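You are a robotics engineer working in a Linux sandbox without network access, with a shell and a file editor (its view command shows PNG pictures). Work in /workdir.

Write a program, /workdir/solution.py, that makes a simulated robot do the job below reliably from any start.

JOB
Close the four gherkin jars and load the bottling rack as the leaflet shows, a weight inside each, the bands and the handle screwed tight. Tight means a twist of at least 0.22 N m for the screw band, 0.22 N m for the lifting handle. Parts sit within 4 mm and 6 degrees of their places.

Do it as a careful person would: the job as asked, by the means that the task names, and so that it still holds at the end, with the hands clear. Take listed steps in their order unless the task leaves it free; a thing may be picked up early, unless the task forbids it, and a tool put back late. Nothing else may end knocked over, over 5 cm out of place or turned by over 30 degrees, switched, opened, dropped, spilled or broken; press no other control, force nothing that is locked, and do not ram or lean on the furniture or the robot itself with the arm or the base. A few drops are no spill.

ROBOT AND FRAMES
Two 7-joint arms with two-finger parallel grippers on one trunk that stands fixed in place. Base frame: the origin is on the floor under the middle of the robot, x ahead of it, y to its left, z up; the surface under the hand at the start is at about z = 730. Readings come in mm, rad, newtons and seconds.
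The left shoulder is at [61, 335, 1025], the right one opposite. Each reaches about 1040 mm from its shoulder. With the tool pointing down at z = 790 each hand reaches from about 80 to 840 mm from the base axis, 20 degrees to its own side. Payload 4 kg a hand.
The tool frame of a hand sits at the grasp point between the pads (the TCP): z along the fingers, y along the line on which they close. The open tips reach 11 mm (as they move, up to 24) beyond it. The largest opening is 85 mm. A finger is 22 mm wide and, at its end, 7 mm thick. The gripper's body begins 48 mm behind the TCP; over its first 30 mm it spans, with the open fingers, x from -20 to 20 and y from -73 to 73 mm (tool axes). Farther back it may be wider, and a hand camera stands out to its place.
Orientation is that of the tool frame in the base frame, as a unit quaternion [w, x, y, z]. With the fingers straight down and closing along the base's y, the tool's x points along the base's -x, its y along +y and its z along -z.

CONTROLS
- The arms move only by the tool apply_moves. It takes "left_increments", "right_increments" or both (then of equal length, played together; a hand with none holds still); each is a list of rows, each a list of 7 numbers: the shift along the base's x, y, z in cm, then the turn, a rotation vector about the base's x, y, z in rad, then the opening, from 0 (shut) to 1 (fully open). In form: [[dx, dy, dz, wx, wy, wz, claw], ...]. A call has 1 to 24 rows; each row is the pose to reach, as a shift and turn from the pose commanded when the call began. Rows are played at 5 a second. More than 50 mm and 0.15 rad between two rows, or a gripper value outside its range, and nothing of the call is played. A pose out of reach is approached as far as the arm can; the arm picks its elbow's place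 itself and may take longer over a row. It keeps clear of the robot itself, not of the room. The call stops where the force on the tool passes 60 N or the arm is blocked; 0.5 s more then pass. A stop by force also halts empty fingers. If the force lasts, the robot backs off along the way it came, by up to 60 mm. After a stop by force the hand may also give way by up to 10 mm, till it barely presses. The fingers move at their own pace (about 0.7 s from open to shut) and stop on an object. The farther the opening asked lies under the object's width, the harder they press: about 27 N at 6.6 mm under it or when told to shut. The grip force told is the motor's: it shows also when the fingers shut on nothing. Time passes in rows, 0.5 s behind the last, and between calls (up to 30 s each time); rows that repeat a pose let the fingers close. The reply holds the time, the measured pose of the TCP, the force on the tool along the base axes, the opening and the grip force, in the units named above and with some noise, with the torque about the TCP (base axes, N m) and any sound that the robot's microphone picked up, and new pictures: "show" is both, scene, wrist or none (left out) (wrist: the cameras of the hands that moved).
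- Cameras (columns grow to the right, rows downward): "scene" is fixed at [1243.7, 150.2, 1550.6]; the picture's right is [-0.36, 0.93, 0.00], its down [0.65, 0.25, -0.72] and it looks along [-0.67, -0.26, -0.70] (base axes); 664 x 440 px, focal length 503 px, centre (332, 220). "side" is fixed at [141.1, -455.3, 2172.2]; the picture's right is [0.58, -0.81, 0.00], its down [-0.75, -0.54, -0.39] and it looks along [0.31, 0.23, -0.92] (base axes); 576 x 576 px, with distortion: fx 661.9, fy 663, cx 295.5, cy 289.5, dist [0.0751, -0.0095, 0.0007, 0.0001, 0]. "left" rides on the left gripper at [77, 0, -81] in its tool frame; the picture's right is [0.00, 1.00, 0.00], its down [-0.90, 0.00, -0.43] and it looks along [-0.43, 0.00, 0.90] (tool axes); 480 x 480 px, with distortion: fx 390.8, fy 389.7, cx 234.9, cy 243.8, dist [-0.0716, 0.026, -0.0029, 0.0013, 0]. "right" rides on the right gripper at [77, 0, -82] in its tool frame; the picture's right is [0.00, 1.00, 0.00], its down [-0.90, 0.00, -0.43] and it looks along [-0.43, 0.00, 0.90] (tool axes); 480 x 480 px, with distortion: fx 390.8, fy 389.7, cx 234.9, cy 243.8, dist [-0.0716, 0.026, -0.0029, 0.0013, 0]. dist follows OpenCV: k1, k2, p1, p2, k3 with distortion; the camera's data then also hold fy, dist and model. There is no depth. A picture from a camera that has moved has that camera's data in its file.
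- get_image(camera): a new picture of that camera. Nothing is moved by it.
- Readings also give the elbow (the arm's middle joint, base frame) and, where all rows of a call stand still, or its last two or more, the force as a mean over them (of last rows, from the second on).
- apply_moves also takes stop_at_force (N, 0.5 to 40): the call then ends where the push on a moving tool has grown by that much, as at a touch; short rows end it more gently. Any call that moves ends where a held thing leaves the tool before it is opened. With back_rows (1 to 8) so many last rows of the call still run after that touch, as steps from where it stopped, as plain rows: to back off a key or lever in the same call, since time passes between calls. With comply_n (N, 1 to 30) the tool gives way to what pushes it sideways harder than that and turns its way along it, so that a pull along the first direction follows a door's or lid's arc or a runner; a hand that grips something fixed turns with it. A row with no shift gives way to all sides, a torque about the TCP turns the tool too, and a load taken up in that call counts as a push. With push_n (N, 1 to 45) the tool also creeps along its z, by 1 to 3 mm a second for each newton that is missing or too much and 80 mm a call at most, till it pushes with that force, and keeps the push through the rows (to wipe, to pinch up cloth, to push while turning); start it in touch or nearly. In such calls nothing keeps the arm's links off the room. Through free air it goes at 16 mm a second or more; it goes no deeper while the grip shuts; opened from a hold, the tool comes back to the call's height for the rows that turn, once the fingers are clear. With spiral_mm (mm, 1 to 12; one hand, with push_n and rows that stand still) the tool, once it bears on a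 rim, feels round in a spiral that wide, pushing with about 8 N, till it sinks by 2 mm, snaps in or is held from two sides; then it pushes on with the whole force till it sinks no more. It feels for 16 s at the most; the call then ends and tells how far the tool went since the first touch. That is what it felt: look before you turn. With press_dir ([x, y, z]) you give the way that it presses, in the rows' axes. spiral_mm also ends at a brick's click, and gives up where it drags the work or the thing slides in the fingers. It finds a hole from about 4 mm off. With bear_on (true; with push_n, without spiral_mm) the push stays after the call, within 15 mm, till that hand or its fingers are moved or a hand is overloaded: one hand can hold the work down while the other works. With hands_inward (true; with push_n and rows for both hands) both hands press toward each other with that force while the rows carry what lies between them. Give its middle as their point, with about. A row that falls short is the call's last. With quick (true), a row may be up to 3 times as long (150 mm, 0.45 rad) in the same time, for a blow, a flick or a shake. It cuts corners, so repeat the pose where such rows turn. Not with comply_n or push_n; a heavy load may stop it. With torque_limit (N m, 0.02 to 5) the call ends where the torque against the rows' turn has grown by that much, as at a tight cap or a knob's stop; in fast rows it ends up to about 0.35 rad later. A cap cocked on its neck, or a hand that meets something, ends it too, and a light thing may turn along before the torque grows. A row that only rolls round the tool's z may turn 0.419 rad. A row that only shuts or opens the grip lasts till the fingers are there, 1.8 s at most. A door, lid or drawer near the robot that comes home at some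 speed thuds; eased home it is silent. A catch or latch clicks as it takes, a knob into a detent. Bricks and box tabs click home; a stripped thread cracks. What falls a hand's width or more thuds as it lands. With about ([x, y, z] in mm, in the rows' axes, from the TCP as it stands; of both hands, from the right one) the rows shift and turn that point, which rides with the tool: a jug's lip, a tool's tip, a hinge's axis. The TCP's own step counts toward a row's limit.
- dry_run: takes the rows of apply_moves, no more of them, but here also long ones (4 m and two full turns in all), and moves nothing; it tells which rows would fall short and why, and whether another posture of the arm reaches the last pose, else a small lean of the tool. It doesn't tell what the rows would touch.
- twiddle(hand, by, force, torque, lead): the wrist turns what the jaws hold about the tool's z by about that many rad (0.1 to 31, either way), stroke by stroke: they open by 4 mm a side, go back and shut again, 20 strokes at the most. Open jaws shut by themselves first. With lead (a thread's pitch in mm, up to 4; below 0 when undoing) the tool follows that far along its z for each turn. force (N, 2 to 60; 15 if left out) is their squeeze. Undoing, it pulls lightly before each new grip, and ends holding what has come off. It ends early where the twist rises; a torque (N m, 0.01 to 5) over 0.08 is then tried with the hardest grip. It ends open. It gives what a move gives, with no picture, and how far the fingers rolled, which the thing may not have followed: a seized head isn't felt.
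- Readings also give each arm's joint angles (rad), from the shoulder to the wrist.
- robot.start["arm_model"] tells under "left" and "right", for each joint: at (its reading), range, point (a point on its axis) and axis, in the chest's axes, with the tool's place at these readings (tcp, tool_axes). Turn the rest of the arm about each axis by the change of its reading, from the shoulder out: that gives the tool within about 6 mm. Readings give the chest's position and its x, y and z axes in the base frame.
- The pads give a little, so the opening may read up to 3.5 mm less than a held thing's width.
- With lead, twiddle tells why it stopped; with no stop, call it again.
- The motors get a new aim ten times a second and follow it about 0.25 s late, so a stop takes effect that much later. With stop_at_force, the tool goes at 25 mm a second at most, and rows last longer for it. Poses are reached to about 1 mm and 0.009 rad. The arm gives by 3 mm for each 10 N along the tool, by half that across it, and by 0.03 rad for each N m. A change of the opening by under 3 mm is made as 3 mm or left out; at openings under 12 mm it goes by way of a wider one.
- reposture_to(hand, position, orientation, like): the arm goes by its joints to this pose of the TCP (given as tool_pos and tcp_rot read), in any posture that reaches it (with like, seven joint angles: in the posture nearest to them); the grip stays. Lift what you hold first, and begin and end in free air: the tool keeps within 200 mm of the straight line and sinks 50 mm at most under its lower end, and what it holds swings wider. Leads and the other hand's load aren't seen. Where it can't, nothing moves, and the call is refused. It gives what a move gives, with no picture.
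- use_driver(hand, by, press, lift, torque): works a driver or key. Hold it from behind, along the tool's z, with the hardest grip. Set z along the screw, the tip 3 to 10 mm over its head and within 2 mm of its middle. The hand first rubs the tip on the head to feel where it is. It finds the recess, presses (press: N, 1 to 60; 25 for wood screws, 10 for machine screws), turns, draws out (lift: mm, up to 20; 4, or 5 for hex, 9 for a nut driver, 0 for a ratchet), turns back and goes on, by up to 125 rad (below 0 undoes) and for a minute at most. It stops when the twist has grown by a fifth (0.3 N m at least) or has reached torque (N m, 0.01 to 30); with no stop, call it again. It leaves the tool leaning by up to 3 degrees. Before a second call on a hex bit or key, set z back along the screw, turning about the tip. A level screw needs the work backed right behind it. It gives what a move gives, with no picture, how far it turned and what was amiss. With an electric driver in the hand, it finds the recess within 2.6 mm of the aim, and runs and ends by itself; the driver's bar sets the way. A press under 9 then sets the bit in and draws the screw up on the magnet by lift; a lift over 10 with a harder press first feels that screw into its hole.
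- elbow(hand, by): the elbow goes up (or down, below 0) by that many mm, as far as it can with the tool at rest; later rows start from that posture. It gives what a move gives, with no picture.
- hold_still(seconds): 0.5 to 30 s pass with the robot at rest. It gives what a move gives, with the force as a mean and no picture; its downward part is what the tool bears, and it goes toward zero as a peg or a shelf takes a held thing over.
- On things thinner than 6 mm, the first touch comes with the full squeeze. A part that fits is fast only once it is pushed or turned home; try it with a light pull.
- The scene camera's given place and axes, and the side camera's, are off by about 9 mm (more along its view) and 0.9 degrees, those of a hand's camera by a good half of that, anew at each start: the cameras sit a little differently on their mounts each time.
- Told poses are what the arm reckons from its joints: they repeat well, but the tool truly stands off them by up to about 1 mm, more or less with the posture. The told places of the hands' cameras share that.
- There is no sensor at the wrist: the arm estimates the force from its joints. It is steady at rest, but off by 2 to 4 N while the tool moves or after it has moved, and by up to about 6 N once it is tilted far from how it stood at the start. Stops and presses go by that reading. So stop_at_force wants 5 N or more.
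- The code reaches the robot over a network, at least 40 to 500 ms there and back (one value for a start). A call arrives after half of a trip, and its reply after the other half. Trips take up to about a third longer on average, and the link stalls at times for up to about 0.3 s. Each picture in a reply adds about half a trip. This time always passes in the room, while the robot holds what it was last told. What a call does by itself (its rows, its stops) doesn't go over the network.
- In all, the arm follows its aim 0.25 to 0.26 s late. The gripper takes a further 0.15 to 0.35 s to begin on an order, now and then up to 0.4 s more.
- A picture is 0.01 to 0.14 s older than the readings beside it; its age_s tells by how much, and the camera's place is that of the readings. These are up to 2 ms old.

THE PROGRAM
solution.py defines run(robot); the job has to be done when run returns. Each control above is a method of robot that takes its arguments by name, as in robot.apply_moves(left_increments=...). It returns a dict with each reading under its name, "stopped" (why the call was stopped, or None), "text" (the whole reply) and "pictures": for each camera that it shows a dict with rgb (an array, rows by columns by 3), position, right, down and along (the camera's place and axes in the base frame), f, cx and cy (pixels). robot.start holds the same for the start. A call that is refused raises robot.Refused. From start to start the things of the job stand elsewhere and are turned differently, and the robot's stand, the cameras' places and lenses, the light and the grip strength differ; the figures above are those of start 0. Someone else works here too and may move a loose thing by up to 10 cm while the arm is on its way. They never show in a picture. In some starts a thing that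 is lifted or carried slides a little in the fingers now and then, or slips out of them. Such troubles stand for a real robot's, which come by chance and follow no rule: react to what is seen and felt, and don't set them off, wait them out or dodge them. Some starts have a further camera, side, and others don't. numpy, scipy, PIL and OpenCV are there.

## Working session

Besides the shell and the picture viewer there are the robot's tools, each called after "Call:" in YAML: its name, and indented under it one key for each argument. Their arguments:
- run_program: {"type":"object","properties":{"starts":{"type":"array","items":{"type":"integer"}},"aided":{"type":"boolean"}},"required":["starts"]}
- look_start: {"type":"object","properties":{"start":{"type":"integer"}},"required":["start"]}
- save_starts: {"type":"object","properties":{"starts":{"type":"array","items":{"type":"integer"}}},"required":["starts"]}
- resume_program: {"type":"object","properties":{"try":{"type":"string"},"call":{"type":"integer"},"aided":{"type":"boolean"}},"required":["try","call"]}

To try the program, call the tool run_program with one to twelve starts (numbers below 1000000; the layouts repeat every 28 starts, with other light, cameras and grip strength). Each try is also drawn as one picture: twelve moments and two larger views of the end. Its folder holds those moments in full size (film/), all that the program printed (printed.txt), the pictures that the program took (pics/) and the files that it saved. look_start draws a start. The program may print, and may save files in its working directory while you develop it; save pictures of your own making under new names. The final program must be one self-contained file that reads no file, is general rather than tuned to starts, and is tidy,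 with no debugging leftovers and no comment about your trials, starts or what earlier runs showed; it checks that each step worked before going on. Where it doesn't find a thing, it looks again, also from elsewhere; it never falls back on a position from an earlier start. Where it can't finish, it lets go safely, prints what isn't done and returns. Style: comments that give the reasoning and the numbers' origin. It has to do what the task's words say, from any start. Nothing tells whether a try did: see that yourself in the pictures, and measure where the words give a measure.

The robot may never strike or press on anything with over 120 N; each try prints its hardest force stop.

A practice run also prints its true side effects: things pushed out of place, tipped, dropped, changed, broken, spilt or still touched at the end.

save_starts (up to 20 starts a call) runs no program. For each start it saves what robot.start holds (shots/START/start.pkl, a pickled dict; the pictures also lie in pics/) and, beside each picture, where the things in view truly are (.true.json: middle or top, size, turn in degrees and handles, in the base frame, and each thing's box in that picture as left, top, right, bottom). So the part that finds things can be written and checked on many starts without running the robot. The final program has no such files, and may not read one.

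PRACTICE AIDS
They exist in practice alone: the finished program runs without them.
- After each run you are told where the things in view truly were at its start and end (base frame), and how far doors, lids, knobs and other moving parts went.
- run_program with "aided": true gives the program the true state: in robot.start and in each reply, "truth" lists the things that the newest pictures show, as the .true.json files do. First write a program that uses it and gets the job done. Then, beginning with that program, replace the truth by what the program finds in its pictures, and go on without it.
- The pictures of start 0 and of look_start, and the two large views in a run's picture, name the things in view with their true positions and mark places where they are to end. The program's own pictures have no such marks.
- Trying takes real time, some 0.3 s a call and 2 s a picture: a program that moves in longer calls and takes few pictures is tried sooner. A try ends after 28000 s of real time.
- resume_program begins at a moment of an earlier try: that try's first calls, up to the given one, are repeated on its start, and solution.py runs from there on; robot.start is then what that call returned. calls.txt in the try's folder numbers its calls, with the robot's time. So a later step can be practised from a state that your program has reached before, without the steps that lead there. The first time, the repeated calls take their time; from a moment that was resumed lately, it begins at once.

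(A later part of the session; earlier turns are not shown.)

```bash
cd /workdir; wc -l src/*.py; cat build.py; free -m; nproc; ls runs | tail -30
```

```text
   10 src/a_head.py
  133 src/b_shapes.py
  128 src/b_sparts.py
  118 src/c_view.py
   61 src/d_calibrate.py
   81 src/d_fit.py
   92 src/d_map.py
  167 src/e_arm.py
  131 src/f_plan.py
  184 src/g_scene.py
  517 src/h_job.py
   31 src/z_dev.py
 1653 total
"""build.py [final] -> solution.py"""
import glob,re,sys
final=len(sys.argv)>1
s=''.join(open(f).read() for f in sorted(glob.glob('/workdir/src/[a-y]_*.py')))
if final: s=re.sub(r'^ +(note|trace|keep|dump)\(.*\n','',s,flags=re.M)
else: s+=open('/workdir/src/z_dev.py').read()
compile(s,'solution.py','exec'); open('/workdir/solution.py','w').write(s); print(len(s.splitlines()),'lines')
               total        used        free      shared  buff/cache   available
Mem:            3984         363        3602          13         246        3621
Swap:              0           0           0
2
013_start7
013_start9
014_start0
014_start1
015_start0
015_start1
015_start14
016_start1
017_start17
017_start2
017_start25
017_start29
017_start35
017_start42
018_start17
018_start2
018_start25
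018_start35
018_start42
019_start2
020_start100
020_start101
020_start102
020_start103
020_start104
020_start105
020_start106
020_start108
020_start25
020_start35
```

```bash
cd /workdir; cat src/h_job.py
```

```text
# ---------------------------------------------------------------- the job

TOUCH = 8.0         # N; well over the 2 to 4 N by which the force reading strays
HOVER = 18.0        # a part waits this far over its rim for the last picture
SEEN = 0.36         # the least edge strength of a thing that is there; the bare table gives up to 0.25
SEATED = 0.52       # the same for a part in the rack, where the parts around it give up to 0.5
UPEND = np.radians(50)      # the lean for taking the lying handle: 50 degrees one way, then 40 the other


class Job:
    def __init__(self, robot):
        self.robot = robot
        self.arms = [Arm(robot, side) for side in ("left", "right")]
        self.scene = Scene(self.arms)
        self.busy = self.arms[0]    # the arm that isn't parked
        self.stale = True           # whether the table needs a new look
        self.rounds = 0             # of looking

    # ------------------------------------------------------------ looking and moving

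    def look_round(self, arm):
        """Pictures of the arm's half of the table; each round takes them from other places."""
        self.hand_over_to(arm)
        vary = np.array([-30 * (self.rounds % 2), 35 * ((self.rounds + 1) % 3 - 1), 0, 0.3 * ((self.rounds + 1) % 3 - 1), 0])
        views, parked = [], mirrored(arm, *PARKED)
        self.park(arm)
        self.set_posture(arm)
        for pose in HIGH_VIEWS + LOW_VIEWS * (arm.cast is None):
            if arm.go(mirrored(arm, *(pose + vary)), rest=2, show=True):
                raise Hitch("the arm was stopped while looking")
            views.append(arm.view())
        arm.go(parked)
        cast = table_cast(views) if arm.cast is None else arm.cast
        for view in views:
            view.sort_colours(cast)
        if arm.cast is None:
            mount, miss = calibrate(views)
            note("mount", arm.side, mount.round(2), round(miss, 2))
            if miss > 1:
                raise Hitch("the camera's pictures don't agree")
            arm.mount, arm.cast = mount, cast
            for view in views:
                view.remount(mount)
                view.mask_fingers()
                view.sort_colours(cast)
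        return views

    def survey(self):
        """Looks over the whole table, and a second time if something is missing."""
        views = []
        for _ in range(2):
            views += [view for arm in self.arms for view in self.look_round(arm)]
            self.rounds += 1
            if self.scene.take_stock(views):
                break
        dump(self)
        self.stale = False

    def park(self, arm, place=PARKED):
        """Takes the open hand out of the way; with no known route, it rises first."""
        arm.claw, parked = 85.0, mirrored(arm, *place)
        if np.abs(arm.aim - parked).max() < 0.1:
            return
        path = None
        if self.scene.walls is not None:
            path = self.scene.route(arm, arm.aim, parked, hand_points(85), None, TABLE + 150)
        if path is None:
            high = raised(arm.aim, max(parked[2] - arm.aim[2], 0))
            path = [*line(arm.aim, high), *line(high, parked)]
        if arm.play(path):
            raise Hitch("the hand was stopped on its way aside")

    def set_posture(self, arm):
        if arm.flipped:
            note("flipped", arm.side, arm.joints)
            self.park(arm, CLEAR)
            arm.unflip(mirrored(arm, *CLEAR))
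        arm.raise_elbow()

    def hand_over_to(self, arm):
        """One arm works at a time, while the other waits at its side."""
        for other in self.arms:
            if other is not arm:
                self.park(other)
        self.busy = arm

    def travel(self, arm, end, show=False, sag=0.0):
        """An empty hand stays over the height of a jar, wherever one may stand; a load stays low.

        `sag` is how much lower the load may hang than it is known to.
        """
        points, floor = hand_points(arm.claw or arm.width, arm.width), TABLE + 105
        if arm.load:
            load = load_points(arm.load.kind, arm.held @ Pose([0, 0, -sag]))
            points, floor = np.vstack([points, load]), TABLE + 15
        else:
            arm.adopt_reading()
        path = self.scene.route(arm, arm.aim, end, points, arm.load, floor)
        if path is None:
            raise Hitch("there is no free way for the hand")
        stopped = arm.play(path, rest=2 * show, show=show)
        self.check_hold(arm)
        if stopped or np.linalg.norm(arm.tool.p - end[:3]) > 8:
            raise Hitch("the hand didn't arrive")

    @staticmethod
    def check_hold(arm):
        """A jar that slides down may still hang by its neck, which is 5 mm narrower."""
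        if arm.load is None or arm.width > arm.grip.width - 3.5:
            return
        kind = arm.load.kind
        note("slip", kind.name, arm.width, (arm.tool @ arm.held).p.round())
        if kind is JAR and arm.width > JAR.other_grip.width - 3.5:
            arm.held, arm.grip = arm.held @ Pose([0, 0, arm.grip.tips - JAR.other_grip.tips]), JAR.other_grip
        else:
            arm.load = None
        raise Hitch(f"the {kind.name} has slipped")

    # ------------------------------------------------------------ taking and setting down

    def take(self, grasp):
        """Looks at the thing from close by, lowers the hand with care, and checks what it grips."""
        arm, thing, grip = grasp.arm, grasp.thing, grasp.grip
        self.hand_over_to(arm)
        self.set_posture(arm)
        arm.claw = grip.opening
        self.travel(arm, grasp.look, show=True)
        arm.adopt_reading()
        before = thing.pose
        neighbours = shape_of(other for other in self.scene.others(thing) if apart(other.pose.p, before.p) < 160)
        strength = settle(thing, [arm.view()], 9, np.degrees(8 / thing.kind.radius), neighbours)
        note("look", thing.kind.name, arm.side, round(strength, 2), thing.pose.p[:2].round(1), (thing.pose.p - before.p)[:2].round(1), round(np.degrees(wrap(thing.pose.yaw - before.yaw)), 1), "lean", round(np.degrees(grasp.lean)), "merit", round(grasp.merit, 1))
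        if strength < SEEN:
            raise Hitch(f"the {thing.kind.name} is no longer where it was")
        if grip.flats:
            grasp.yaw += wrap(thing.pose.yaw - before.yaw)
        if arm.play([*line(arm.aim, grasp.look), *line(grasp.look, grasp.aim, 15)], stop_at_force=TOUCH):
            raise Hitch(f"the fingers met something on the way to the {thing.kind.name}")
        arm.set_claw(0)
        if abs(arm.width - grip.width) > 3.5:
            raise Hitch(f"the fingers didn't get hold of the {thing.kind.name}")
        arm.load, arm.grip, arm.held = thing, grip, arm.tool.inverse() @ thing.pose

    def release(self, arm, opening, rise):
        """Opens, rises straight up and returns a picture of what was let go."""
        arm.load = None
        arm.set_claw(opening)
        arm.adopt_reading()
        arm.go(raised(arm.aim, rise), step=20, rest=2, show=True)
        return arm.view()

    def set_down(self, arm, aim):
        """Lowers the load, which is just over its spot, until it stands, and checks that it stays."""
        thing = arm.load
        arm.go(raised(aim, -2), step=6, stop_at_force=TOUCH - 1)
        self.check_hold(arm)
        standing = tool_pose(aim) @ arm.held
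        thing.pose = Pose.level(standing.p, standing.yaw)
        view = self.release(arm, arm.grip.opening, thing.top - arm.aim[2] + 60)
        strength = settle(thing, [view], 9, np.degrees(8 / thing.kind.radius))
        note("down", thing.kind.name, round(strength, 2), (thing.pose.p - standing.p)[:2].round(1), round(np.degrees(wrap(thing.pose.yaw - standing.yaw)), 1))
        if strength < SEEN:
            raise Hitch(f"the {thing.kind.name} didn't stay where it was set down")

    def shift(self, things, accept):
        """Moves one of the things to a free spot that `accept` agrees to, or else a neighbour that hems them in."""
        scene = self.scene
        plan = scene.plan_shift(things, accept)
        if plan is None:
            def distance(thing):
                return min(apart(thing.pose.p, other.pose.p) - thing.kind.radius for other in things)
            plan = scene.plan_shift([thing for thing in scene.loose if thing not in things and distance(thing) < 110],
                                    lambda moved, thing: distance(moved) > 130 and scene.can_take(moved, thing))
        if plan is None:
            raise Hitch(f"no way is found to fetch the {things[0].kind.name}")
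        grasp, aim = plan
        self.take(grasp)
        aim = aim_to_hold(grasp.arm.held, tool_pose(aim)(grasp.held.p), aim[3])
        self.travel(grasp.arm, raised(aim, 15))
        self.set_down(grasp.arm, aim)

    def bring_rack_nearer(self, goal):
        """Clears one thing out of the rack's lane or, once that is free, moves the rack by its post."""
        scene = self.scene
        in_way = [thing for thing in scene.loose if scene.in_lane(thing, goal, 12)]
        if in_way:
            return self.shift(in_way, lambda moved, thing: not scene.in_lane(moved, goal, 30) and scene.can_take(moved, thing))
        # The post creeps along the pads as it is pulled, so the grip is renewed every 80 mm.
        for legs in range(int(np.ceil(apart(goal, scene.rack.pose.p) / 80)), 0, -1):
            self.haul_rack(np.r_[(goal - scene.rack.pose.p[:2]) / legs, 0, 0, 0])

    def haul_rack(self, way):
        scene = self.scene
        grasps = ([grasp for grasp in scene.grasps(scene.rack, RACK.grip, lean)
                   if grasp.arm.reaches(grasp.aim + way) and grasp.arm.reaches(grasp.look + way)] for lean in LEANS)
        grasps = next(filter(None, grasps), None)
        if not grasps:
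            raise Hitch("the rack is out of reach")
        grasp = max(grasps, key=lambda grasp: grasp.merit + 3 * (grasp.arm is self.busy))
        self.take(grasp)
        arm, start, end = grasp.arm, grasp.arm.aim, grasp.arm.aim + way
        # The rack weighs 14 N. An outstretched arm lifts only about 10 N of that, and slides it with the rest.
        arm.load = None
        stopped = (arm.go(raised(start, 11), step=6, rest=2) or arm.go(raised(end, 11), step=8, rest=1)
                   or arm.go(end, step=3, rest=1))
        if stopped or arm.width < 10:
            raise Hitch("the rack doesn't follow the hand")
        scene.move_assembly(Pose([*way[:2], 0]))
        self.fit_assembly(self.release(arm, RACK.grip.opening, 110), 14, 10)

    def stand_handle_up(self, handle):
        """Takes the lying handle with the fingers leaning toward its boss, and leans them back by a quarter turn."""
        scene = self.scene

        def grasps(lying):
            # A wrist that is bent backward would wind itself over in the swing.
            return [grasp for grasp in scene.grasps(lying, lying.kind.grip, UPEND, turns=[np.pi], instead_of=handle)
                    if grasp.arm.reaches(grasp.aim, overbend=False)]

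        for grasp in sorted(grasps(handle), key=lambda grasp: -grasp.merit):
            aim = scene.free_spot(grasp.arm, grasp.aim, handle, HANDLE, grasp.held @ ON_SIDE, grasp.grip.opening,
                                  lambda moved: scene.can_take(moved, handle))
            if aim is not None:
                break
        else:
            return self.shift([handle], lambda moved, _: any(grasp.merit > 5 for grasp in grasps(moved)))
        arm = grasp.arm
        self.take(grasp)
        handle.kind, arm.held = HANDLE, arm.held @ ON_SIDE
        self.travel(arm, raised(aim, 15))
        self.set_down(arm, aim)

    # ------------------------------------------------------------ loading the rack

    def fit_assembly(self, view, shift, swing, blockers=()):
        scene = self.scene
        change, strength = fit(shape_of(scene.assembly), [view], Pose(scene.rack.pose.p),
                               (shift, shift, 0, 0, 0, swing), blockers)
        note("rack", round(strength, 2), (change(scene.rack.pose.p) - scene.rack.pose.p)[:2].round(2), round(np.degrees(change.yaw), 2))
        if strength < SEEN:
            raise Hitch("the rack isn't where it was")
        scene.move_assembly(change)

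    def fit_load(self, arm, view):
        """Measures where the thing sits in the fingers, and leaves it out of the picture."""
        kind = arm.load.kind
        shape = placed(kind.shape, arm.tool @ arm.held)
        pinch = Pose((arm.tool @ arm.held)([0, 0, kind.grip.height]), turn(2, arm.tool.yaw))
        swing = 8 * (kind is RING)

        def refit(start, *reach):
            change, strength = fit(placed(shape, start), [view], start @ pinch, reach)
            return change @ start, strength

        change, strength = refit(Pose(), 4, 2, 0, 0, 0, swing)
        # One picture tells less of height and tilt, so a slide and a swing count only if they fit plainly better.
        slid, better = max((refit(Pose([0, 0, -drop]), 5, 2, 5, 0, 0, swing) for drop in np.arange(3, arm.grip.hold, 8)),
                           key=lambda found: found[1])
        note("load", kind.name, round(strength, 2), (pinch.inverse() @ change @ pinch).p.round(1), round(np.degrees(change.yaw), 1), "slid", round(better, 2), (pinch.inverse() @ slid @ pinch).p.round(1))
        if better > strength + 0.035:
            change, strength = slid, better
        swung, better = refit(change, 4, 0, 4, 0, 12, 0)
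        if better > strength + 0.06:
            note("swung", round(better, 2), (pinch.inverse() @ swung @ pinch).p.round(1), round(np.degrees(swung.lean), 1))
            change, strength = swung, better
        if strength < SEEN:
            raise Hitch(f"the {kind.name} has shifted in the fingers")
        arm.held = arm.tool.inverse() @ change @ arm.tool @ arm.held
        return placed(shape, change)

    def target(self, seat, place, height):
        jar = self.scene.loaded.get((JAR, place))
        return np.r_[(jar.pose.p if jar else self.scene.rack.pose([*place, 0]))[:2], TABLE + height]

    def square_turn(self, arm, yaw):
        """The turn near this one at which the load is parallel to the rack's sides."""
        if not arm.load.kind.period:
            return yaw
        load = tool_pose(aim_to_hold(arm.held, np.zeros(3), yaw)) @ arm.held
        return yaw + wrap(self.scene.rack.pose.yaw - load.yaw, QUARTER)

    def choose_turn(self, arm, seat, place):
        """The turn with room for the hand, and with the camera over the rack, where it sees most."""
        scene, foot = self.scene, self.target(seat, place, seat.lowest)
        hand, inward = hand_points(seat.release), bearing(scene.rack.pose.p - foot)
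        obstacles = scene.obstacles(arm, arm.load)
        obstacles = obstacles[np.linalg.norm(obstacles[:, :2] - foot[:2], axis=1) > 5]
        middle = arm.mid_roll(foot)

        def merit(yaw):
            aim = aim_to_hold(arm.held, foot, yaw)
            # A band's strokes lie about the line to the post, and all of them have to be within the wrist's range.
            strokes = yaw + wrap(inward - yaw, np.pi) if seat.kind is BAND else middle
            return (clearance(aim, hand, obstacles, ample=6) * 3 - 100 * (not arm.reaches(aim) or abs(strokes - middle) > 1.65)
                    - 4 * np.cos(yaw - inward) * any(place) - abs(yaw - middle) - abs(yaw - arm.aim[3]))

        return max((self.square_turn(arm, middle + by) for by in np.linspace(-1.95, 1.95, 27)), key=merit)

    def insert(self, arm, seat, place):
        """Holds the part over its place, measures both in one picture, and lowers it in."""
        yaw = self.choose_turn(arm, seat, place)

        def aim(height):
            return aim_to_hold(arm.held, self.target(seat, place, height), yaw)

        self.travel(arm, aim(seat.entry + HOVER), show=True)
        for attempt in range(3):
            arm.adopt_reading()
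            view = arm.view()
            self.fit_assembly(view, 5, 3, self.fit_load(arm, view))
            yaw = self.square_turn(arm, yaw)
            above, bottom = aim(seat.entry + 8), aim(seat.lowest - seat.press)
            arm.play([*line(arm.aim, above), above, *line(above, bottom, 4)], stop_at_force=TOUCH)
            self.check_hold(arm)
            proud = (arm.tool @ arm.held).p[2] - TABLE - seat.lowest
            note("insert", seat.kind.name, place, "try", attempt, "proud", round(proud, 1))
            if proud < max((seat.entry - seat.lowest) / 2, 2.5):
                return
            arm.go(aim(seat.entry + HOVER), step=10, rest=2, show=True)
        raise Hitch(f"the {seat.kind.name} doesn't go in")

    def screw(self, arm, seat, place):
        """Turns the part clockwise, stroke by stroke, until it takes well over the twist that is asked for."""
        middle, sweep = arm.mid_roll(arm.aim), QUARTER
        if any(place):
            # At a band, the fingers have to keep 27 degrees off the post.
            middle, sweep = arm.aim[3] + wrap(bearing(self.scene.rack.pose.p - arm.tool.p) - arm.aim[3], np.pi), 1.1
        axis = arm.aim[:2].copy()
        needed = 2 * np.pi * (seat.lowest - seat.final) / seat.lead
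        scene, idle = self.scene, []

        def turn_by(angle, swing, **limits):
            end = np.r_[axis, arm.aim[2] + seat.lead * angle / (2 * np.pi), arm.aim[3] + angle, arm.aim[4]]
            return arm.go(end, swing=swing, **limits)

        def regrip(yaw):
            arm.set_claw(seat.release)
            arm.go(np.r_[axis, arm.aim[2], yaw, 0])
            arm.set_claw(0)
            if abs(arm.width - seat.kind.grip.width) > 3.5:
                raise Hitch(f"the {seat.kind.name} has come off its thread")

        while scene.turned < needed + 2 * np.pi:
            if arm.aim[3] < middle - sweep + 0.02:
                regrip(arm.aim[3] + 2 * sweep)
            start = arm.aim[3]
            # The joints' own friction reads as up to 0.3 N m, so the limit has to lie above that.
            stopped = turn_by(middle - sweep - start, 0.132, torque_limit=0.45)
            scene.turned += start - arm.aim[3]
            note("stroke", round(scene.turned, 2), "of", round(needed, 2), stopped, arm.twist, arm.width, round(arm.tool.p[2], 1))
            if not stopped:
                idle.append(arm.twist)
                continue
            # At rest the reading is good to 0.15 N m; small steps build the twist up without stripping the thread.
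            twists = [0.0]
            while len(twists) < 10:
                turn_by(-0.025, 0.1)
                twists.append(arm.twist - np.median(idle or [0]))
                if twists[-1] > 0.6 or min(twists[-2:]) > 0.42:
                    note("tight", np.round(twists, 2), round(np.degrees(wrap(arm.tool.yaw - self.scene.rack.pose.yaw, QUARTER))))
                    if scene.turned < needed * 0.6:
                        raise Hitch(f"the {seat.kind.name} jams on its thread")
                    if any(place):
                        # The jar has turned along to the end of its 8 degrees of play; this squares it again.
                        arm.go(arm.aim + [0, 0, 0, np.radians(9.5), 0], swing=0.05)
                    return
            note("not tight", np.round(twists, 2))
        scene.turned = 0.0
        raise Hitch(f"the {seat.kind.name} doesn't get tight")

    def load(self, grasp, seat):
        """Puts the grasp's thing into the nearest open place."""
        scene, arm, thing = self.scene, grasp.arm, grasp.thing
        place = min(scene.places_for(arm, seat), key=lambda place: apart(self.target(seat, place, 0), thing.pose.p))
        self.take(grasp)
        scene.doubted = seat, place
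        if not scene.turned:
            self.insert(arm, seat, place)
        scene.loose.remove(thing)
        arm.load = None
        if seat.lead:
            self.screw(arm, seat, place)
            scene.count_in(thing, place)
        thing.pose = Pose.level(self.target(seat, place, 0), (arm.tool if seat.lead else scene.rack.pose).yaw,
                                TABLE + seat.final)
        view = self.release(arm, seat.release, thing.top - arm.aim[2] + 65)
        if seat.lead:
            self.fit_assembly(view, 3, 2)
        else:
            self.confirm(thing, place, view)

    def confirm(self, thing, place, view):
        """Counts the thing as loaded if the picture shows it in its place."""
        scene = self.scene
        self.fit_assembly(view, 3, 2, thing.shape)
        # A jar has 1.5 mm of play each way, and may shift as it is filled.
        stack = [thing, *(other for (_, at), other in scene.loaded.items() if at == place)]
        rest = shape_of(other for other in scene.assembly if other not in stack)
        change, _ = fit(shape_of(stack), [view], Pose(thing.pose.p), (3, 3, 0, 0, 0, 0), rest)
        for other in stack * any(place):
            other.pose = change @ other.pose
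        _, strength = fit(thing.shape, [view], Pose(thing.pose.p), (1.5, 1.5, 0, 0, 0, 4 * bool(thing.kind.period)),
                          rest)
        note("placed", thing.kind.name, round(strength, 2), change.p[:2].round(2), "in rack", scene.rack.pose.inverse()(thing.pose.p)[:2].round(1), "free", *[(round(s, 2), c.p.round(1)) for c, s in [fit(thing.shape, [view], Pose(thing.pose.p), (3, 3, 7, 0, 0, 0), rest)]][0])
        # In the glass a weight has faint edges, but it is paler than most of the picture, and gherkins are darker.
        top = thing.pose(np.vstack([cylinder_points(0, 0, radius, [6.5]) for radius in (4, 7, 10, 13)]))
        note("light", round(view.lightness(top), 2))
        if view.lightness(top) < 0.15 if thing.kind is WEIGHT else strength < SEATED:
            raise Hitch(f"the {thing.kind.name} isn't seen in its place")
        scene.count_in(thing, place)

    def inspect(self, seat, place):
        """A part that went missing on its way to a place may have dropped in. This looks there from close by."""
        scene = self.scene
        arm = next((arm for arm in (self.busy, *self.arms) if place in scene.places_for(arm, seat)), self.busy)
        height = seat.lowest - seat.lead * scene.turned / (2 * np.pi) if seat.lead else seat.final
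        thing = Thing(seat.kind, Pose.level(self.target(seat, place, 0), scene.rack.pose.yaw, TABLE + height))
        self.hand_over_to(arm)
        arm.claw = seat.kind.grip.opening
        # Each try looks from another side.
        yaw = arm.mid_roll(thing.pose.p) + 0.8 * wrap(scene.setbacks - 1, 3)
        self.travel(arm, np.r_[thing.pose.p[:2], TABLE + seat.entry + 65, yaw, 0], show=True)
        view = arm.view()
        if seat.kind in (JAR, WEIGHT, LID):
            return self.confirm(thing, place, view)
        # The others still have to be turned, so they are taken up again from there.
        self.fit_assembly(view, 5, 3, thing.shape)
        thing, strength = search(seat.kind, self.target(seat, place, height), [view], 5, shape_of(scene.assembly))
        note("inspect", seat.kind.name, round(strength, 2))
        if strength < SEATED:
            raise Hitch(f"the {thing.kind.name} isn't seen in its place")
        scene.loose.append(thing)
        scene.doubted = None

    # ------------------------------------------------------------ the whole

    def advance(self):
        """Makes one move toward filling the first open seat."""
        scene = self.scene
        if self.stale:
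            self.survey()
        if scene.doubted:
            return self.inspect(*scene.doubted)
        seat = scene.open_seats()[0]
        # Beyond 635 mm from a shoulder, that hand can't come straight down onto the far pockets.
        if scene.span_to(scene.rack.pose.p) > 635:
            goal = scene.place_for_rack()
            if scene.span_to(goal) < scene.span_to(scene.rack.pose.p) - 15:
                return self.bring_rack_nearer(goal)
        things = [thing for thing in scene.loose if thing.kind.name == seat.kind.name]
        if not things:
            raise Hitch(f"no {seat.kind.name} is found")
        if things[0].kind is LYING_HANDLE:
            return self.stand_handle_up(things[0])
        arms = [arm for arm in self.arms if scene.places_for(arm, seat)]
        if not arms:
            raise Hitch("neither hand reaches the rack")
        grasps = [grasp for thing in things for grasp in scene.grasps(thing, thing.kind.grip, 0) if grasp.arm in arms]
        if not grasps:
            return self.shift(things, lambda moved, thing: scene.can_take(moved, thing, arms))
        self.load(max(grasps, key=lambda grasp: grasp.merit + 3 * (grasp.arm is self.busy)), seat)

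    def put_back(self):
        """Sets what is still held down on the nearest free spot, allowing for it to have slid as far as it can."""
        arm = self.busy
        if arm.load:
            kind = arm.load.kind
            aim = self.scene.free_spot(arm, arm.aim, arm.load, kind, arm.held, arm.grip.opening, lambda _: True)
            if aim is None:
                raise Hitch(f"there is no room for the {kind.name}")
            self.travel(arm, raised(aim, arm.grip.hold + 15), sag=arm.grip.hold)
            self.set_down(arm, aim)

    def withdraw(self):
        """Opens the hand and lifts it clear. What it still holds is first lowered until it rests on something."""
        arm = self.busy
        if arm.load:
            arm.go(raised(arm.aim, TABLE - (arm.tool @ arm.held).p[2]), step=6, stop_at_force=TOUCH)
        arm.load = None
        arm.set_claw(min(max(arm.claw, arm.width + 8), 85))
        arm.adopt_reading()
        arm.go(raised(arm.aim, max(TABLE + 220 - arm.aim[2], 0)), step=20)

    def attempt(self, step, *arguments):
        """Runs a step, and tells whether it went through."""
        try:
            step(*arguments)
        except (Hitch, self.robot.Refused) as hitch:
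            print("Setback:", hitch)
            note("HITCH", hitch)
            return False
        return True

    def work(self):
        """Goes on until the rack is full, or until five tries in a row have come to nothing."""
        scene = self.scene
        # The job has 18 parts; fetching some and clearing the way takes up to as many moves again.
        for _ in range(80):
            if scene.setbacks == 5 or not scene.open_seats():
                break
            if self.attempt(self.advance):
                scene.setbacks = 0
            else:
                self.attempt(self.put_back)
                self.attempt(self.withdraw)
                self.stale = True
                scene.setbacks += 1
        self.attempt(self.park, self.busy)


def run(robot):
    job = Job(robot)
    job.work()
    left = [f"{len(job.scene.open_places(seat))} x {seat.kind.name}" for seat in job.scene.open_seats()]
    print("Not done: " + ", ".join(left) if left else "The rack is loaded, with the bands and the handle tight.")
```

```bash
cd /workdir; cat src/a_head.py src/b_shapes.py src/b_sparts.py src/c_view.py
```

```text
import itertools
from dataclasses import dataclass

import cv2
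import numpy as np
from scipy import ndimage, optimize, sparse
from scipy.sparse.csgraph import dijkstra
from scipy.spatial.transform import Rotation

TABLE = 730.0


# ---------------------------------------------------------------- geometry

def turn(axis, angle):
    """The matrix of a turn about the x (0), y (1) or z (2) axis."""
    return Rotation.from_rotvec(np.eye(3)[axis] * angle).as_matrix()


def wrap(angle, period=2 * np.pi):
    return (angle + period / 2) % period - period / 2


def unit(angle):
    return np.array([np.cos(angle), np.sin(angle)])


def bearing(vector):
    return np.arctan2(vector[1], vector[0])


def apart(a, b):
    """The level distance between two points."""
    return float(np.hypot(a[0] - b[0], a[1] - b[1]))


class Pose:
    """A place p and the matrix R whose columns are the axes."""

    def __init__(self, p=(0, 0, 0), R=None):
        self.p = np.array(p, float)
        self.R = np.eye(3) if R is None else np.array(R, float)

    @staticmethod
    def level(xy, yaw=0.0, z=TABLE):
        return Pose([xy[0], xy[1], z], turn(2, yaw))

    def __call__(self, points):
        return np.asarray(points, float) @ self.R.T + self.p

    def __matmul__(self, other):
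        return Pose(self(other.p), self.R @ other.R)

    def inverse(self):
        return Pose(-self.R.T @ self.p, self.R.T)

    def shifted(self, by):
        return Pose(self.p + by, self.R)

    @property
    def yaw(self):
        return bearing((self.R[1, 1], -self.R[0, 1]))

    @property
    def lean(self):
        return float(np.arccos(np.clip(self.R[2, 2], -1, 1)))


class Prism:
    """A rectangle with round corners (a circle at the extreme), drawn up along z.

    A prism of no height is a mere line on a surface and hides nothing.
    """

    def __init__(self, half_x, half_y, corner, low, high, gap=2.5):
        points, normals = [], []
        for k, signs in enumerate(((1, 1), (-1, 1), (-1, -1), (1, -1))):
            centre = np.multiply(signs, (half_x - corner, half_y - corner))
            count = max(4, int(np.ceil(corner * np.pi / 2 / gap))) if corner else 0
            for i in range(count):
                normals.append(unit((k + (i + 0.5) / count) * np.pi / 2))
                points.append(centre + corner * normals[-1])
            out, along = unit((k + 1) * np.pi / 2), unit((k + 2) * np.pi / 2)
            length = 2 * ((half_x, half_y)[k % 2] - corner)
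            count = int(np.ceil(length / gap))
            for i in range(count):
                normals.append(out)
                points.append(centre + corner * out + along * length * (i + 0.5) / count)
        self.points, self.normals = np.array(points), np.array(normals)
        self.low, self.high, self.gap = low, high, gap
        _, first = np.unique(self.normals.round(4) + 0.0, axis=0, return_index=True)
        self.faces = np.vstack([np.c_[self.normals[first], np.zeros(len(first))], [[0, 0, 1], [0, 0, -1]]])
        self.offsets = np.r_[(self.normals * self.points).sum(1)[first], high, -low]

    def rim(self, z):
        return np.c_[self.points, np.full(len(self.points), float(z))]

    def edges(self, eye):
        """Points on the edges that face the eye, and the edges' directions there."""
        facing = ((eye[:2] - self.points) * self.normals).sum(1) > 0
        along = np.c_[-self.normals[:, 1], self.normals[:, 0], np.zeros(len(facing))]
        if self.low == self.high:
            return self.rim(self.high), along
        top, foot = facing | (eye[2] > self.high), facing | (eye[2] < self.low)
        points, ways = [self.rim(self.high)[top], self.rim(self.low)[foot]], [along[top], along[foot]]
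        heights = np.arange(self.low + self.gap / 2, self.high, self.gap)
        for i in np.flatnonzero(facing != np.roll(facing, 1)):
            points.append(np.c_[np.tile((self.points[i] + self.points[i - 1]) / 2, (len(heights), 1)), heights])
            ways.append(np.tile([0.0, 0.0, 1.0], (len(heights), 1)))
        return np.vstack(points), np.vstack(ways)

    def hides(self, points, eye, grow):
        """Whether the line from each point to the eye passes through the prism."""
        if self.low == self.high:
            return np.zeros(len(points), bool)
        room = self.offsets + grow - points @ self.faces.T
        rate = (eye - points) @ self.faces.T
        share = room / np.where(np.abs(rate) < 1e-9, 1e-9, rate)
        enter = np.where(rate <= -1e-9, share, 0).max(1)
        leave = np.where(rate > -1e-9, share, 1).min(1)
        return enter < leave


def block(half_x, half_y, corner, low, high, at=(0, 0)):
    """A shape is a list of prisms, each with its pose. This one has a single prism."""
    return [(Prism(half_x, half_y, corner, low, high), Pose([*at, 0]))]


def disc(radius, low, high):
    return block(radius, radius, radius, low, high)


def placed(shape, pose):
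    return [(prism, pose @ own) for prism, own in shape]


def hidden(points, eye, shape, grow=-0.3):
    """Which points lie behind the shape. It is shrunk a little, so as not to hide its own edges."""
    mask = np.zeros(len(points), bool)
    for prism, pose in shape:
        back = pose.inverse()
        mask |= prism.hides(back(points), back(eye), grow)
    return mask


# ---------------------------------------------------------------- the parts
# Sizes are in mm, measured in close pictures; heights count from a part's own foot.
# A shape follows the outline that a camera sees, which lies a little inside rounded edges.

@dataclass(frozen=True)
class Grip:
    height: float           # of the line that is pinched
    depth: float            # how far the fingers reach below that line
    hold: float             # how far the part can slide before they lose that face
    width: float
    opening: float          # on the way in and out
    flats: tuple = None     # the turns at which the fingers meet flats; None if round
    ahead: float = 0.0      # of the part's origin, along its x

    @property
    def tips(self):
        return self.height - self.depth


@dataclass(eq=False)
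class Kind:
    name: str
    shape: list
    bulk: list              # upright cylinders that hold it: x, y, radius, top
    period: float           # the turn after which it looks the same; 0 if round
    colour: str
    patch: tuple            # a ring of that colour: inner and outer radius, height
    radius: float           # beyond this the table shows
    grip: Grip
    other_grip: Grip = None     # for fetching it, where the first doesn't get at it

    @property
    def grips(self):
        return [grip for grip in (self.grip, self.other_grip) if grip]

    @property
    def height(self):
        return max(top for _, _, _, top in self.bulk)


QUARTER = np.pi / 2
POCKETS = [(47, 47), (47, -47), (-47, -47), (-47, 47)]
RACK = Kind(
    "rack",
    block(90, 90, 0, 0, 6.5) + disc(8, 6.5, 106) + disc(4, 106, 138)
    + [part for at in POCKETS
       for part in block(29.75, 29.75, 0, 6.5, 28.5, at) + block(27.5, 27.5, 0, 28.5, 28.5, at)],
    [(0, 0, 8, 138)] + [(*at, 42, 28.5) for at in POCKETS] + [(x, y, 42, 7) for x in (-60, 0, 60) for y in (-60, 0, 60)],
    QUARTER, "any", (0, 86, 15), 127, Grip(92, 13, 27, 16, 50))
# The fingers' links would meet the jar's rim if the tips reached lower than 36 mm.
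JAR = Kind(
    "jar", block(26, 26, 14.5, 3, 59) + disc(23.5, 62, 89.5) + disc(20.6, 89.5, 89.5), [(0, 0, 31, 62), (0, 0, 24, 90)],
    QUARTER, "green", (0, 22, 50), 31, Grip(50, 10, 19, 52, 70, tuple(np.arange(4) * QUARTER)), Grip(78, 14, 25, 47, 68))
WEIGHT = Kind(
    "weight", disc(19, 2.5, 6.5) + disc(6.3, 6.5, 20), [(0, 0, 19, 6.5), (0, 0, 7, 20)],
    0, "pale", (0, 17, 6.5), 19, Grip(15, 7, 12, 14, 32))
LID = Kind(
    "lid", disc(23.3, 6.5, 12), [(0, 0, 23.5, 12)],
    0, "pale", (19, 23, 12), 23.5, Grip(9, 7, 10, 47, 62))
BAND = Kind(
    "band", disc(27, 0.5, 22) + disc(17.7, 22, 22), [(0, 0, 27.5, 22)],
    0, "gold", (19, 26.5, 22), 27.5, Grip(14, 10, 18, 55, 70))
# The ring's hub has eight flats, which lie between the spokes.
RING = Kind(
    "ring",
    disc(70.5, 3, 3) + disc(60.8, 3, 3) + block(60, 3.8, 0, 3, 3) + block(3.8, 60, 0, 3, 3)
    + disc(12, 3, 18) + disc(4.5, 18, 18),
    [(0, 0, 71, 3), (0, 0, 12, 18)],
    QUARTER, "grey", (62, 70, 3), 71, Grip(12, 7, 13, 22, 44, tuple((np.arange(8) + 0.5) * QUARTER / 2)))
# The handle's bar runs along y, and the fingers take it by the ends.
HANDLE = Kind(
    "handle", disc(10.5, 1, 19) + block(7.3, 29, 3, 19, 35), [(0, y, 12, 36) for y in (-20, 0, 20)],
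    np.pi, "dark", (0, 9, 36), 31, Grip(27, 15, 23, 60, 74, (0, np.pi)))
# On its side, the handle has its bar's middle over the origin and its boss toward x.
ON_SIDE = Pose([27, 0, 10.5], turn(1, -QUARTER))
LYING_HANDLE = Kind(
    "handle", placed(HANDLE.shape, ON_SIDE), [(0, y, 12, 19) for y in (-20, 0, 20)] + [(17, 0, 13, 21)],
    2 * np.pi, "dark", (0, 12, 14), 31, Grip(10.5, 7.5, 15, 60, 74, (0, np.pi)),
    Grip(10.5, 7.5, 15, 36, 52, (QUARTER, -QUARTER), 9))


@dataclass(eq=False)
class Thing:
    kind: Kind
    pose: Pose

    @property
    def shape(self):
        return placed(self.kind.shape, self.pose)

    @property
    def top(self):
        return self.bulk[:, 3].max()

    @property
    def bulk(self):
        """Its cylinders in the base frame."""
        own = np.array(self.kind.bulk, float)
        tops = self.pose(own[:, [0, 1, 3]])
        return np.c_[tops[:, :2], own[:, 2], tops[:, 2]]


def shape_of(things):
    return [part for thing in things for part in thing.shape]


@dataclass(frozen=True)
class Seat:
    """Where a kind goes in the rack. The heights are those of its foot over the table."""
    kind: Kind
    places: list
    entry: float            # here it would land on a rim if it were off centre
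    lowest: float           # this far it is lowered
    final: float            # here it ends, after falling or being screwed down
    release: float          # the opening that frees it without touching anything else
    press: float = 4        # it is sent this much farther, so as to touch down for sure
    lead: float = 0         # its thread's pitch


# The leaflet's order. The neck stops the fingers, so a weight and a lid slide the last bit down it alone.
SEATS = [Seat(JAR, POCKETS, 28.5, 7, 7, 60),
         Seat(WEIGHT, POCKETS, 97, 83.5, 69, 20, press=0),
         Seat(LID, POCKETS, 97, 93.5, 91, 56, press=0),
         Seat(BAND, POCKETS, 103, 88, 83, 63, lead=3.5),
         Seat(RING, [(0, 0)], 138, 106, 106, 40),
         Seat(HANDLE, [(0, 0)], 138, 130, 124, 76, lead=1.5)]


# ---------------------------------------------------------------- pictures

def tip_reach(opening):
    """How far the fingertips stand beyond the grasp point: they swing on links 57.5 mm long."""
    return np.sqrt(57.5 ** 2 - (opening / 2 - 5.5) ** 2) - 33


def finger_boxes(opening):
    """One finger as boxes in the tool's frame (tip, pad, knuckle, links), each as its x, y and z spans."""
    face, tip = opening / 2, tip_reach(opening)
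    return [((-11, 11), (face, face + 7), (tip - 6, tip)),
            ((-11, 11), (face, face + 13), (tip - 38, tip - 6)),
            ((-14, 14), (face + 4, face + 24), (tip - 45, tip - 28)),
            ((-19, 19), (face + 4, face + 33), (-46, tip - 40))]


def sample(image, pixels):
    """The image's values at a 2-d array of pixels; zero outside it."""
    return cv2.remap(image, np.asarray(pixels, np.float32), None, cv2.INTER_LINEAR)


class View:
    """A hand camera's picture with its geometry.

    `mount` corrects the camera's told pose: a shift along its axes in mm, then a
    rotation vector in 1/200 rad (about a mm at the working distance).
    """

    def __init__(self, picture, tool, opening, mount):
        self.rgb = np.asarray(picture["rgb"], np.float32)
        self.tool, self.opening = tool, opening
        axes = np.array([picture["right"], picture["down"], picture["along"]], float).T
        self.told = Pose(picture["position"], Rotation.from_matrix(axes).as_matrix())
        self.focal = np.array([picture["f"], picture.get("fy", picture["f"])], float)
        self.centre = np.array([picture["cx"], picture["cy"]], float)
        self.distortion = np.array(picture.get("dist", [0] * 5), float)
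        logs = np.log(cv2.GaussianBlur(self.rgb, (0, 0), 1.5) + 4)
        red, green, blue = logs.transpose(2, 0, 1)
        self.tone = np.dstack([blue - red, green - (red + blue) / 2, logs.mean(2)])
        # Products of the slopes of log colour give an edge's strength across any direction.
        logs = np.log(cv2.GaussianBlur(self.rgb, (0, 0), 0.9) + 0.6 * np.median(self.rgb) + 1)
        across, down = cv2.Sobel(logs, -1, 1, 0) / 8, cv2.Sobel(logs, -1, 0, 1) / 8
        self.slopes = np.dstack([(across * across).sum(2), 2 * (across * down).sum(2), (down * down).sum(2)])
        self.remount(mount)
        self.mask_fingers()
        self.colours = {}

    def mask_fingers(self):
        """Marks as open the pixels that the hand's own fingers don't cover."""
        self.open = np.pad(np.ones(np.subtract(self.rgb.shape[:2], 6), np.float32), 3)
        for side, box in itertools.product((-1, 1), finger_boxes(self.opening)):
            self.cover(self.tool(np.array(list(itertools.product(*box))) * (1, side, 1)))

    def cover(self, points):
        """Leaves out the pixels in and just around the outline of these points."""
        outline = cv2.convexHull(self.project(points).round().astype(np.int32))
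        cv2.fillConvexPoly(self.open, outline, 0)
        cv2.polylines(self.open, [outline], True, 0, 7)

    def sort_colours(self, cast):
        """Sorts the pixels by how they differ from the table, whose blueness and greenness are `cast`.

        The table is a greyish blue: plain grey is about 0.25 less blue, in log colour.
        """
        blueness, greenness = (self.tone[..., :2] - cast).transpose(2, 0, 1)
        table = (blueness > -0.11) & (np.abs(greenness) < 0.035) & (self.open > 0)
        light = self.tone[..., 2] - np.median(self.tone[..., 2][table] if table.any() else self.tone[..., 2])
        table &= np.abs(light - 0.05) < 0.65
        table = cv2.medianBlur(table.astype(np.uint8), 5) > 0
        gold = blueness < -0.52
        other = ~table & ~gold
        glare = self.rgb.min(2) > 215
        masks = {"table": table, "any": ~table, "gold": gold | glare, "pale": other & (light > 0.3),
                 "green": other & (greenness > 0.05) & (light < 0.45),
                 "grey": other & (greenness < 0.065), "dark": other & (greenness < 0.065) & (light < 0.1)}
        self.colours = {name: mask * self.open for name, mask in masks.items()}

    def remount(self, mount):
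        self.pose = self.told @ Pose(mount[:3], Rotation.from_rotvec(mount[3:] / 200).as_matrix())
        self.eye = self.pose.p

    def project(self, points):
        local = (np.asarray(points, float) - self.eye) @ self.pose.R
        # The clip keeps points far outside the picture from folding back into it.
        flat = np.clip(local[..., :2] / np.maximum(local[..., 2:], 1e-3), -1.3, 1.3)
        x, y = flat[..., 0], flat[..., 1]
        k1, k2, p1, p2, k3 = self.distortion
        r = x * x + y * y
        gain = 1 + r * (k1 + r * (k2 + r * k3))
        bent = np.stack([x * gain + 2 * p1 * x * y + p2 * (r + 2 * x * x),
                         y * gain + p1 * (r + 2 * y * y) + 2 * p2 * x * y], -1)
        return bent * self.focal + self.centre

    def hit(self, pixels, z):
        """Where the rays through the pixels meet the level plane at z."""
        flat = (np.asarray(pixels, float).reshape(-1, 1, 2) - self.centre) / self.focal
        flat = cv2.undistortPoints(flat, np.eye(3), self.distortion).reshape(-1, 2)
        rays = np.c_[flat, np.ones(len(flat))] @ self.pose.R.T
        return self.eye + rays * (z - self.eye[2]) / rays[:, 2:]

    def lightness(self, points):
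        """By how much three quarters of the points are lighter than the picture's median, in log colour."""
        return np.percentile(sample(self.tone, self.project(points)[None])[0, :, 2], 25) - np.median(self.tone[..., 2])

    def edge_strength(self, pixels, normals):
        """From 0 to 1, for rows of pixels and each row's direction; a slope of 6 % a pixel counts half."""
        weights = np.c_[normals[:, 0] ** 2, normals[:, 0] * normals[:, 1], normals[:, 1] ** 2]
        slope = np.sqrt(np.maximum((sample(self.slopes, pixels) * weights[:, None]).sum(2), 0))
        return slope / (slope + 0.06)


def table_cast(views):
    """The table's blueness and greenness in this camera: it fills most of the area in front of the robot."""
    grid = np.dstack([*np.mgrid[450:750:8, -500:500:8], np.full((38, 125), TABLE)])
    tones = [sample(view.tone, view.project(grid))[sample(view.open, view.project(grid)) == 1] for view in views]
    return np.median(np.vstack(tones), 0)[:2]
```

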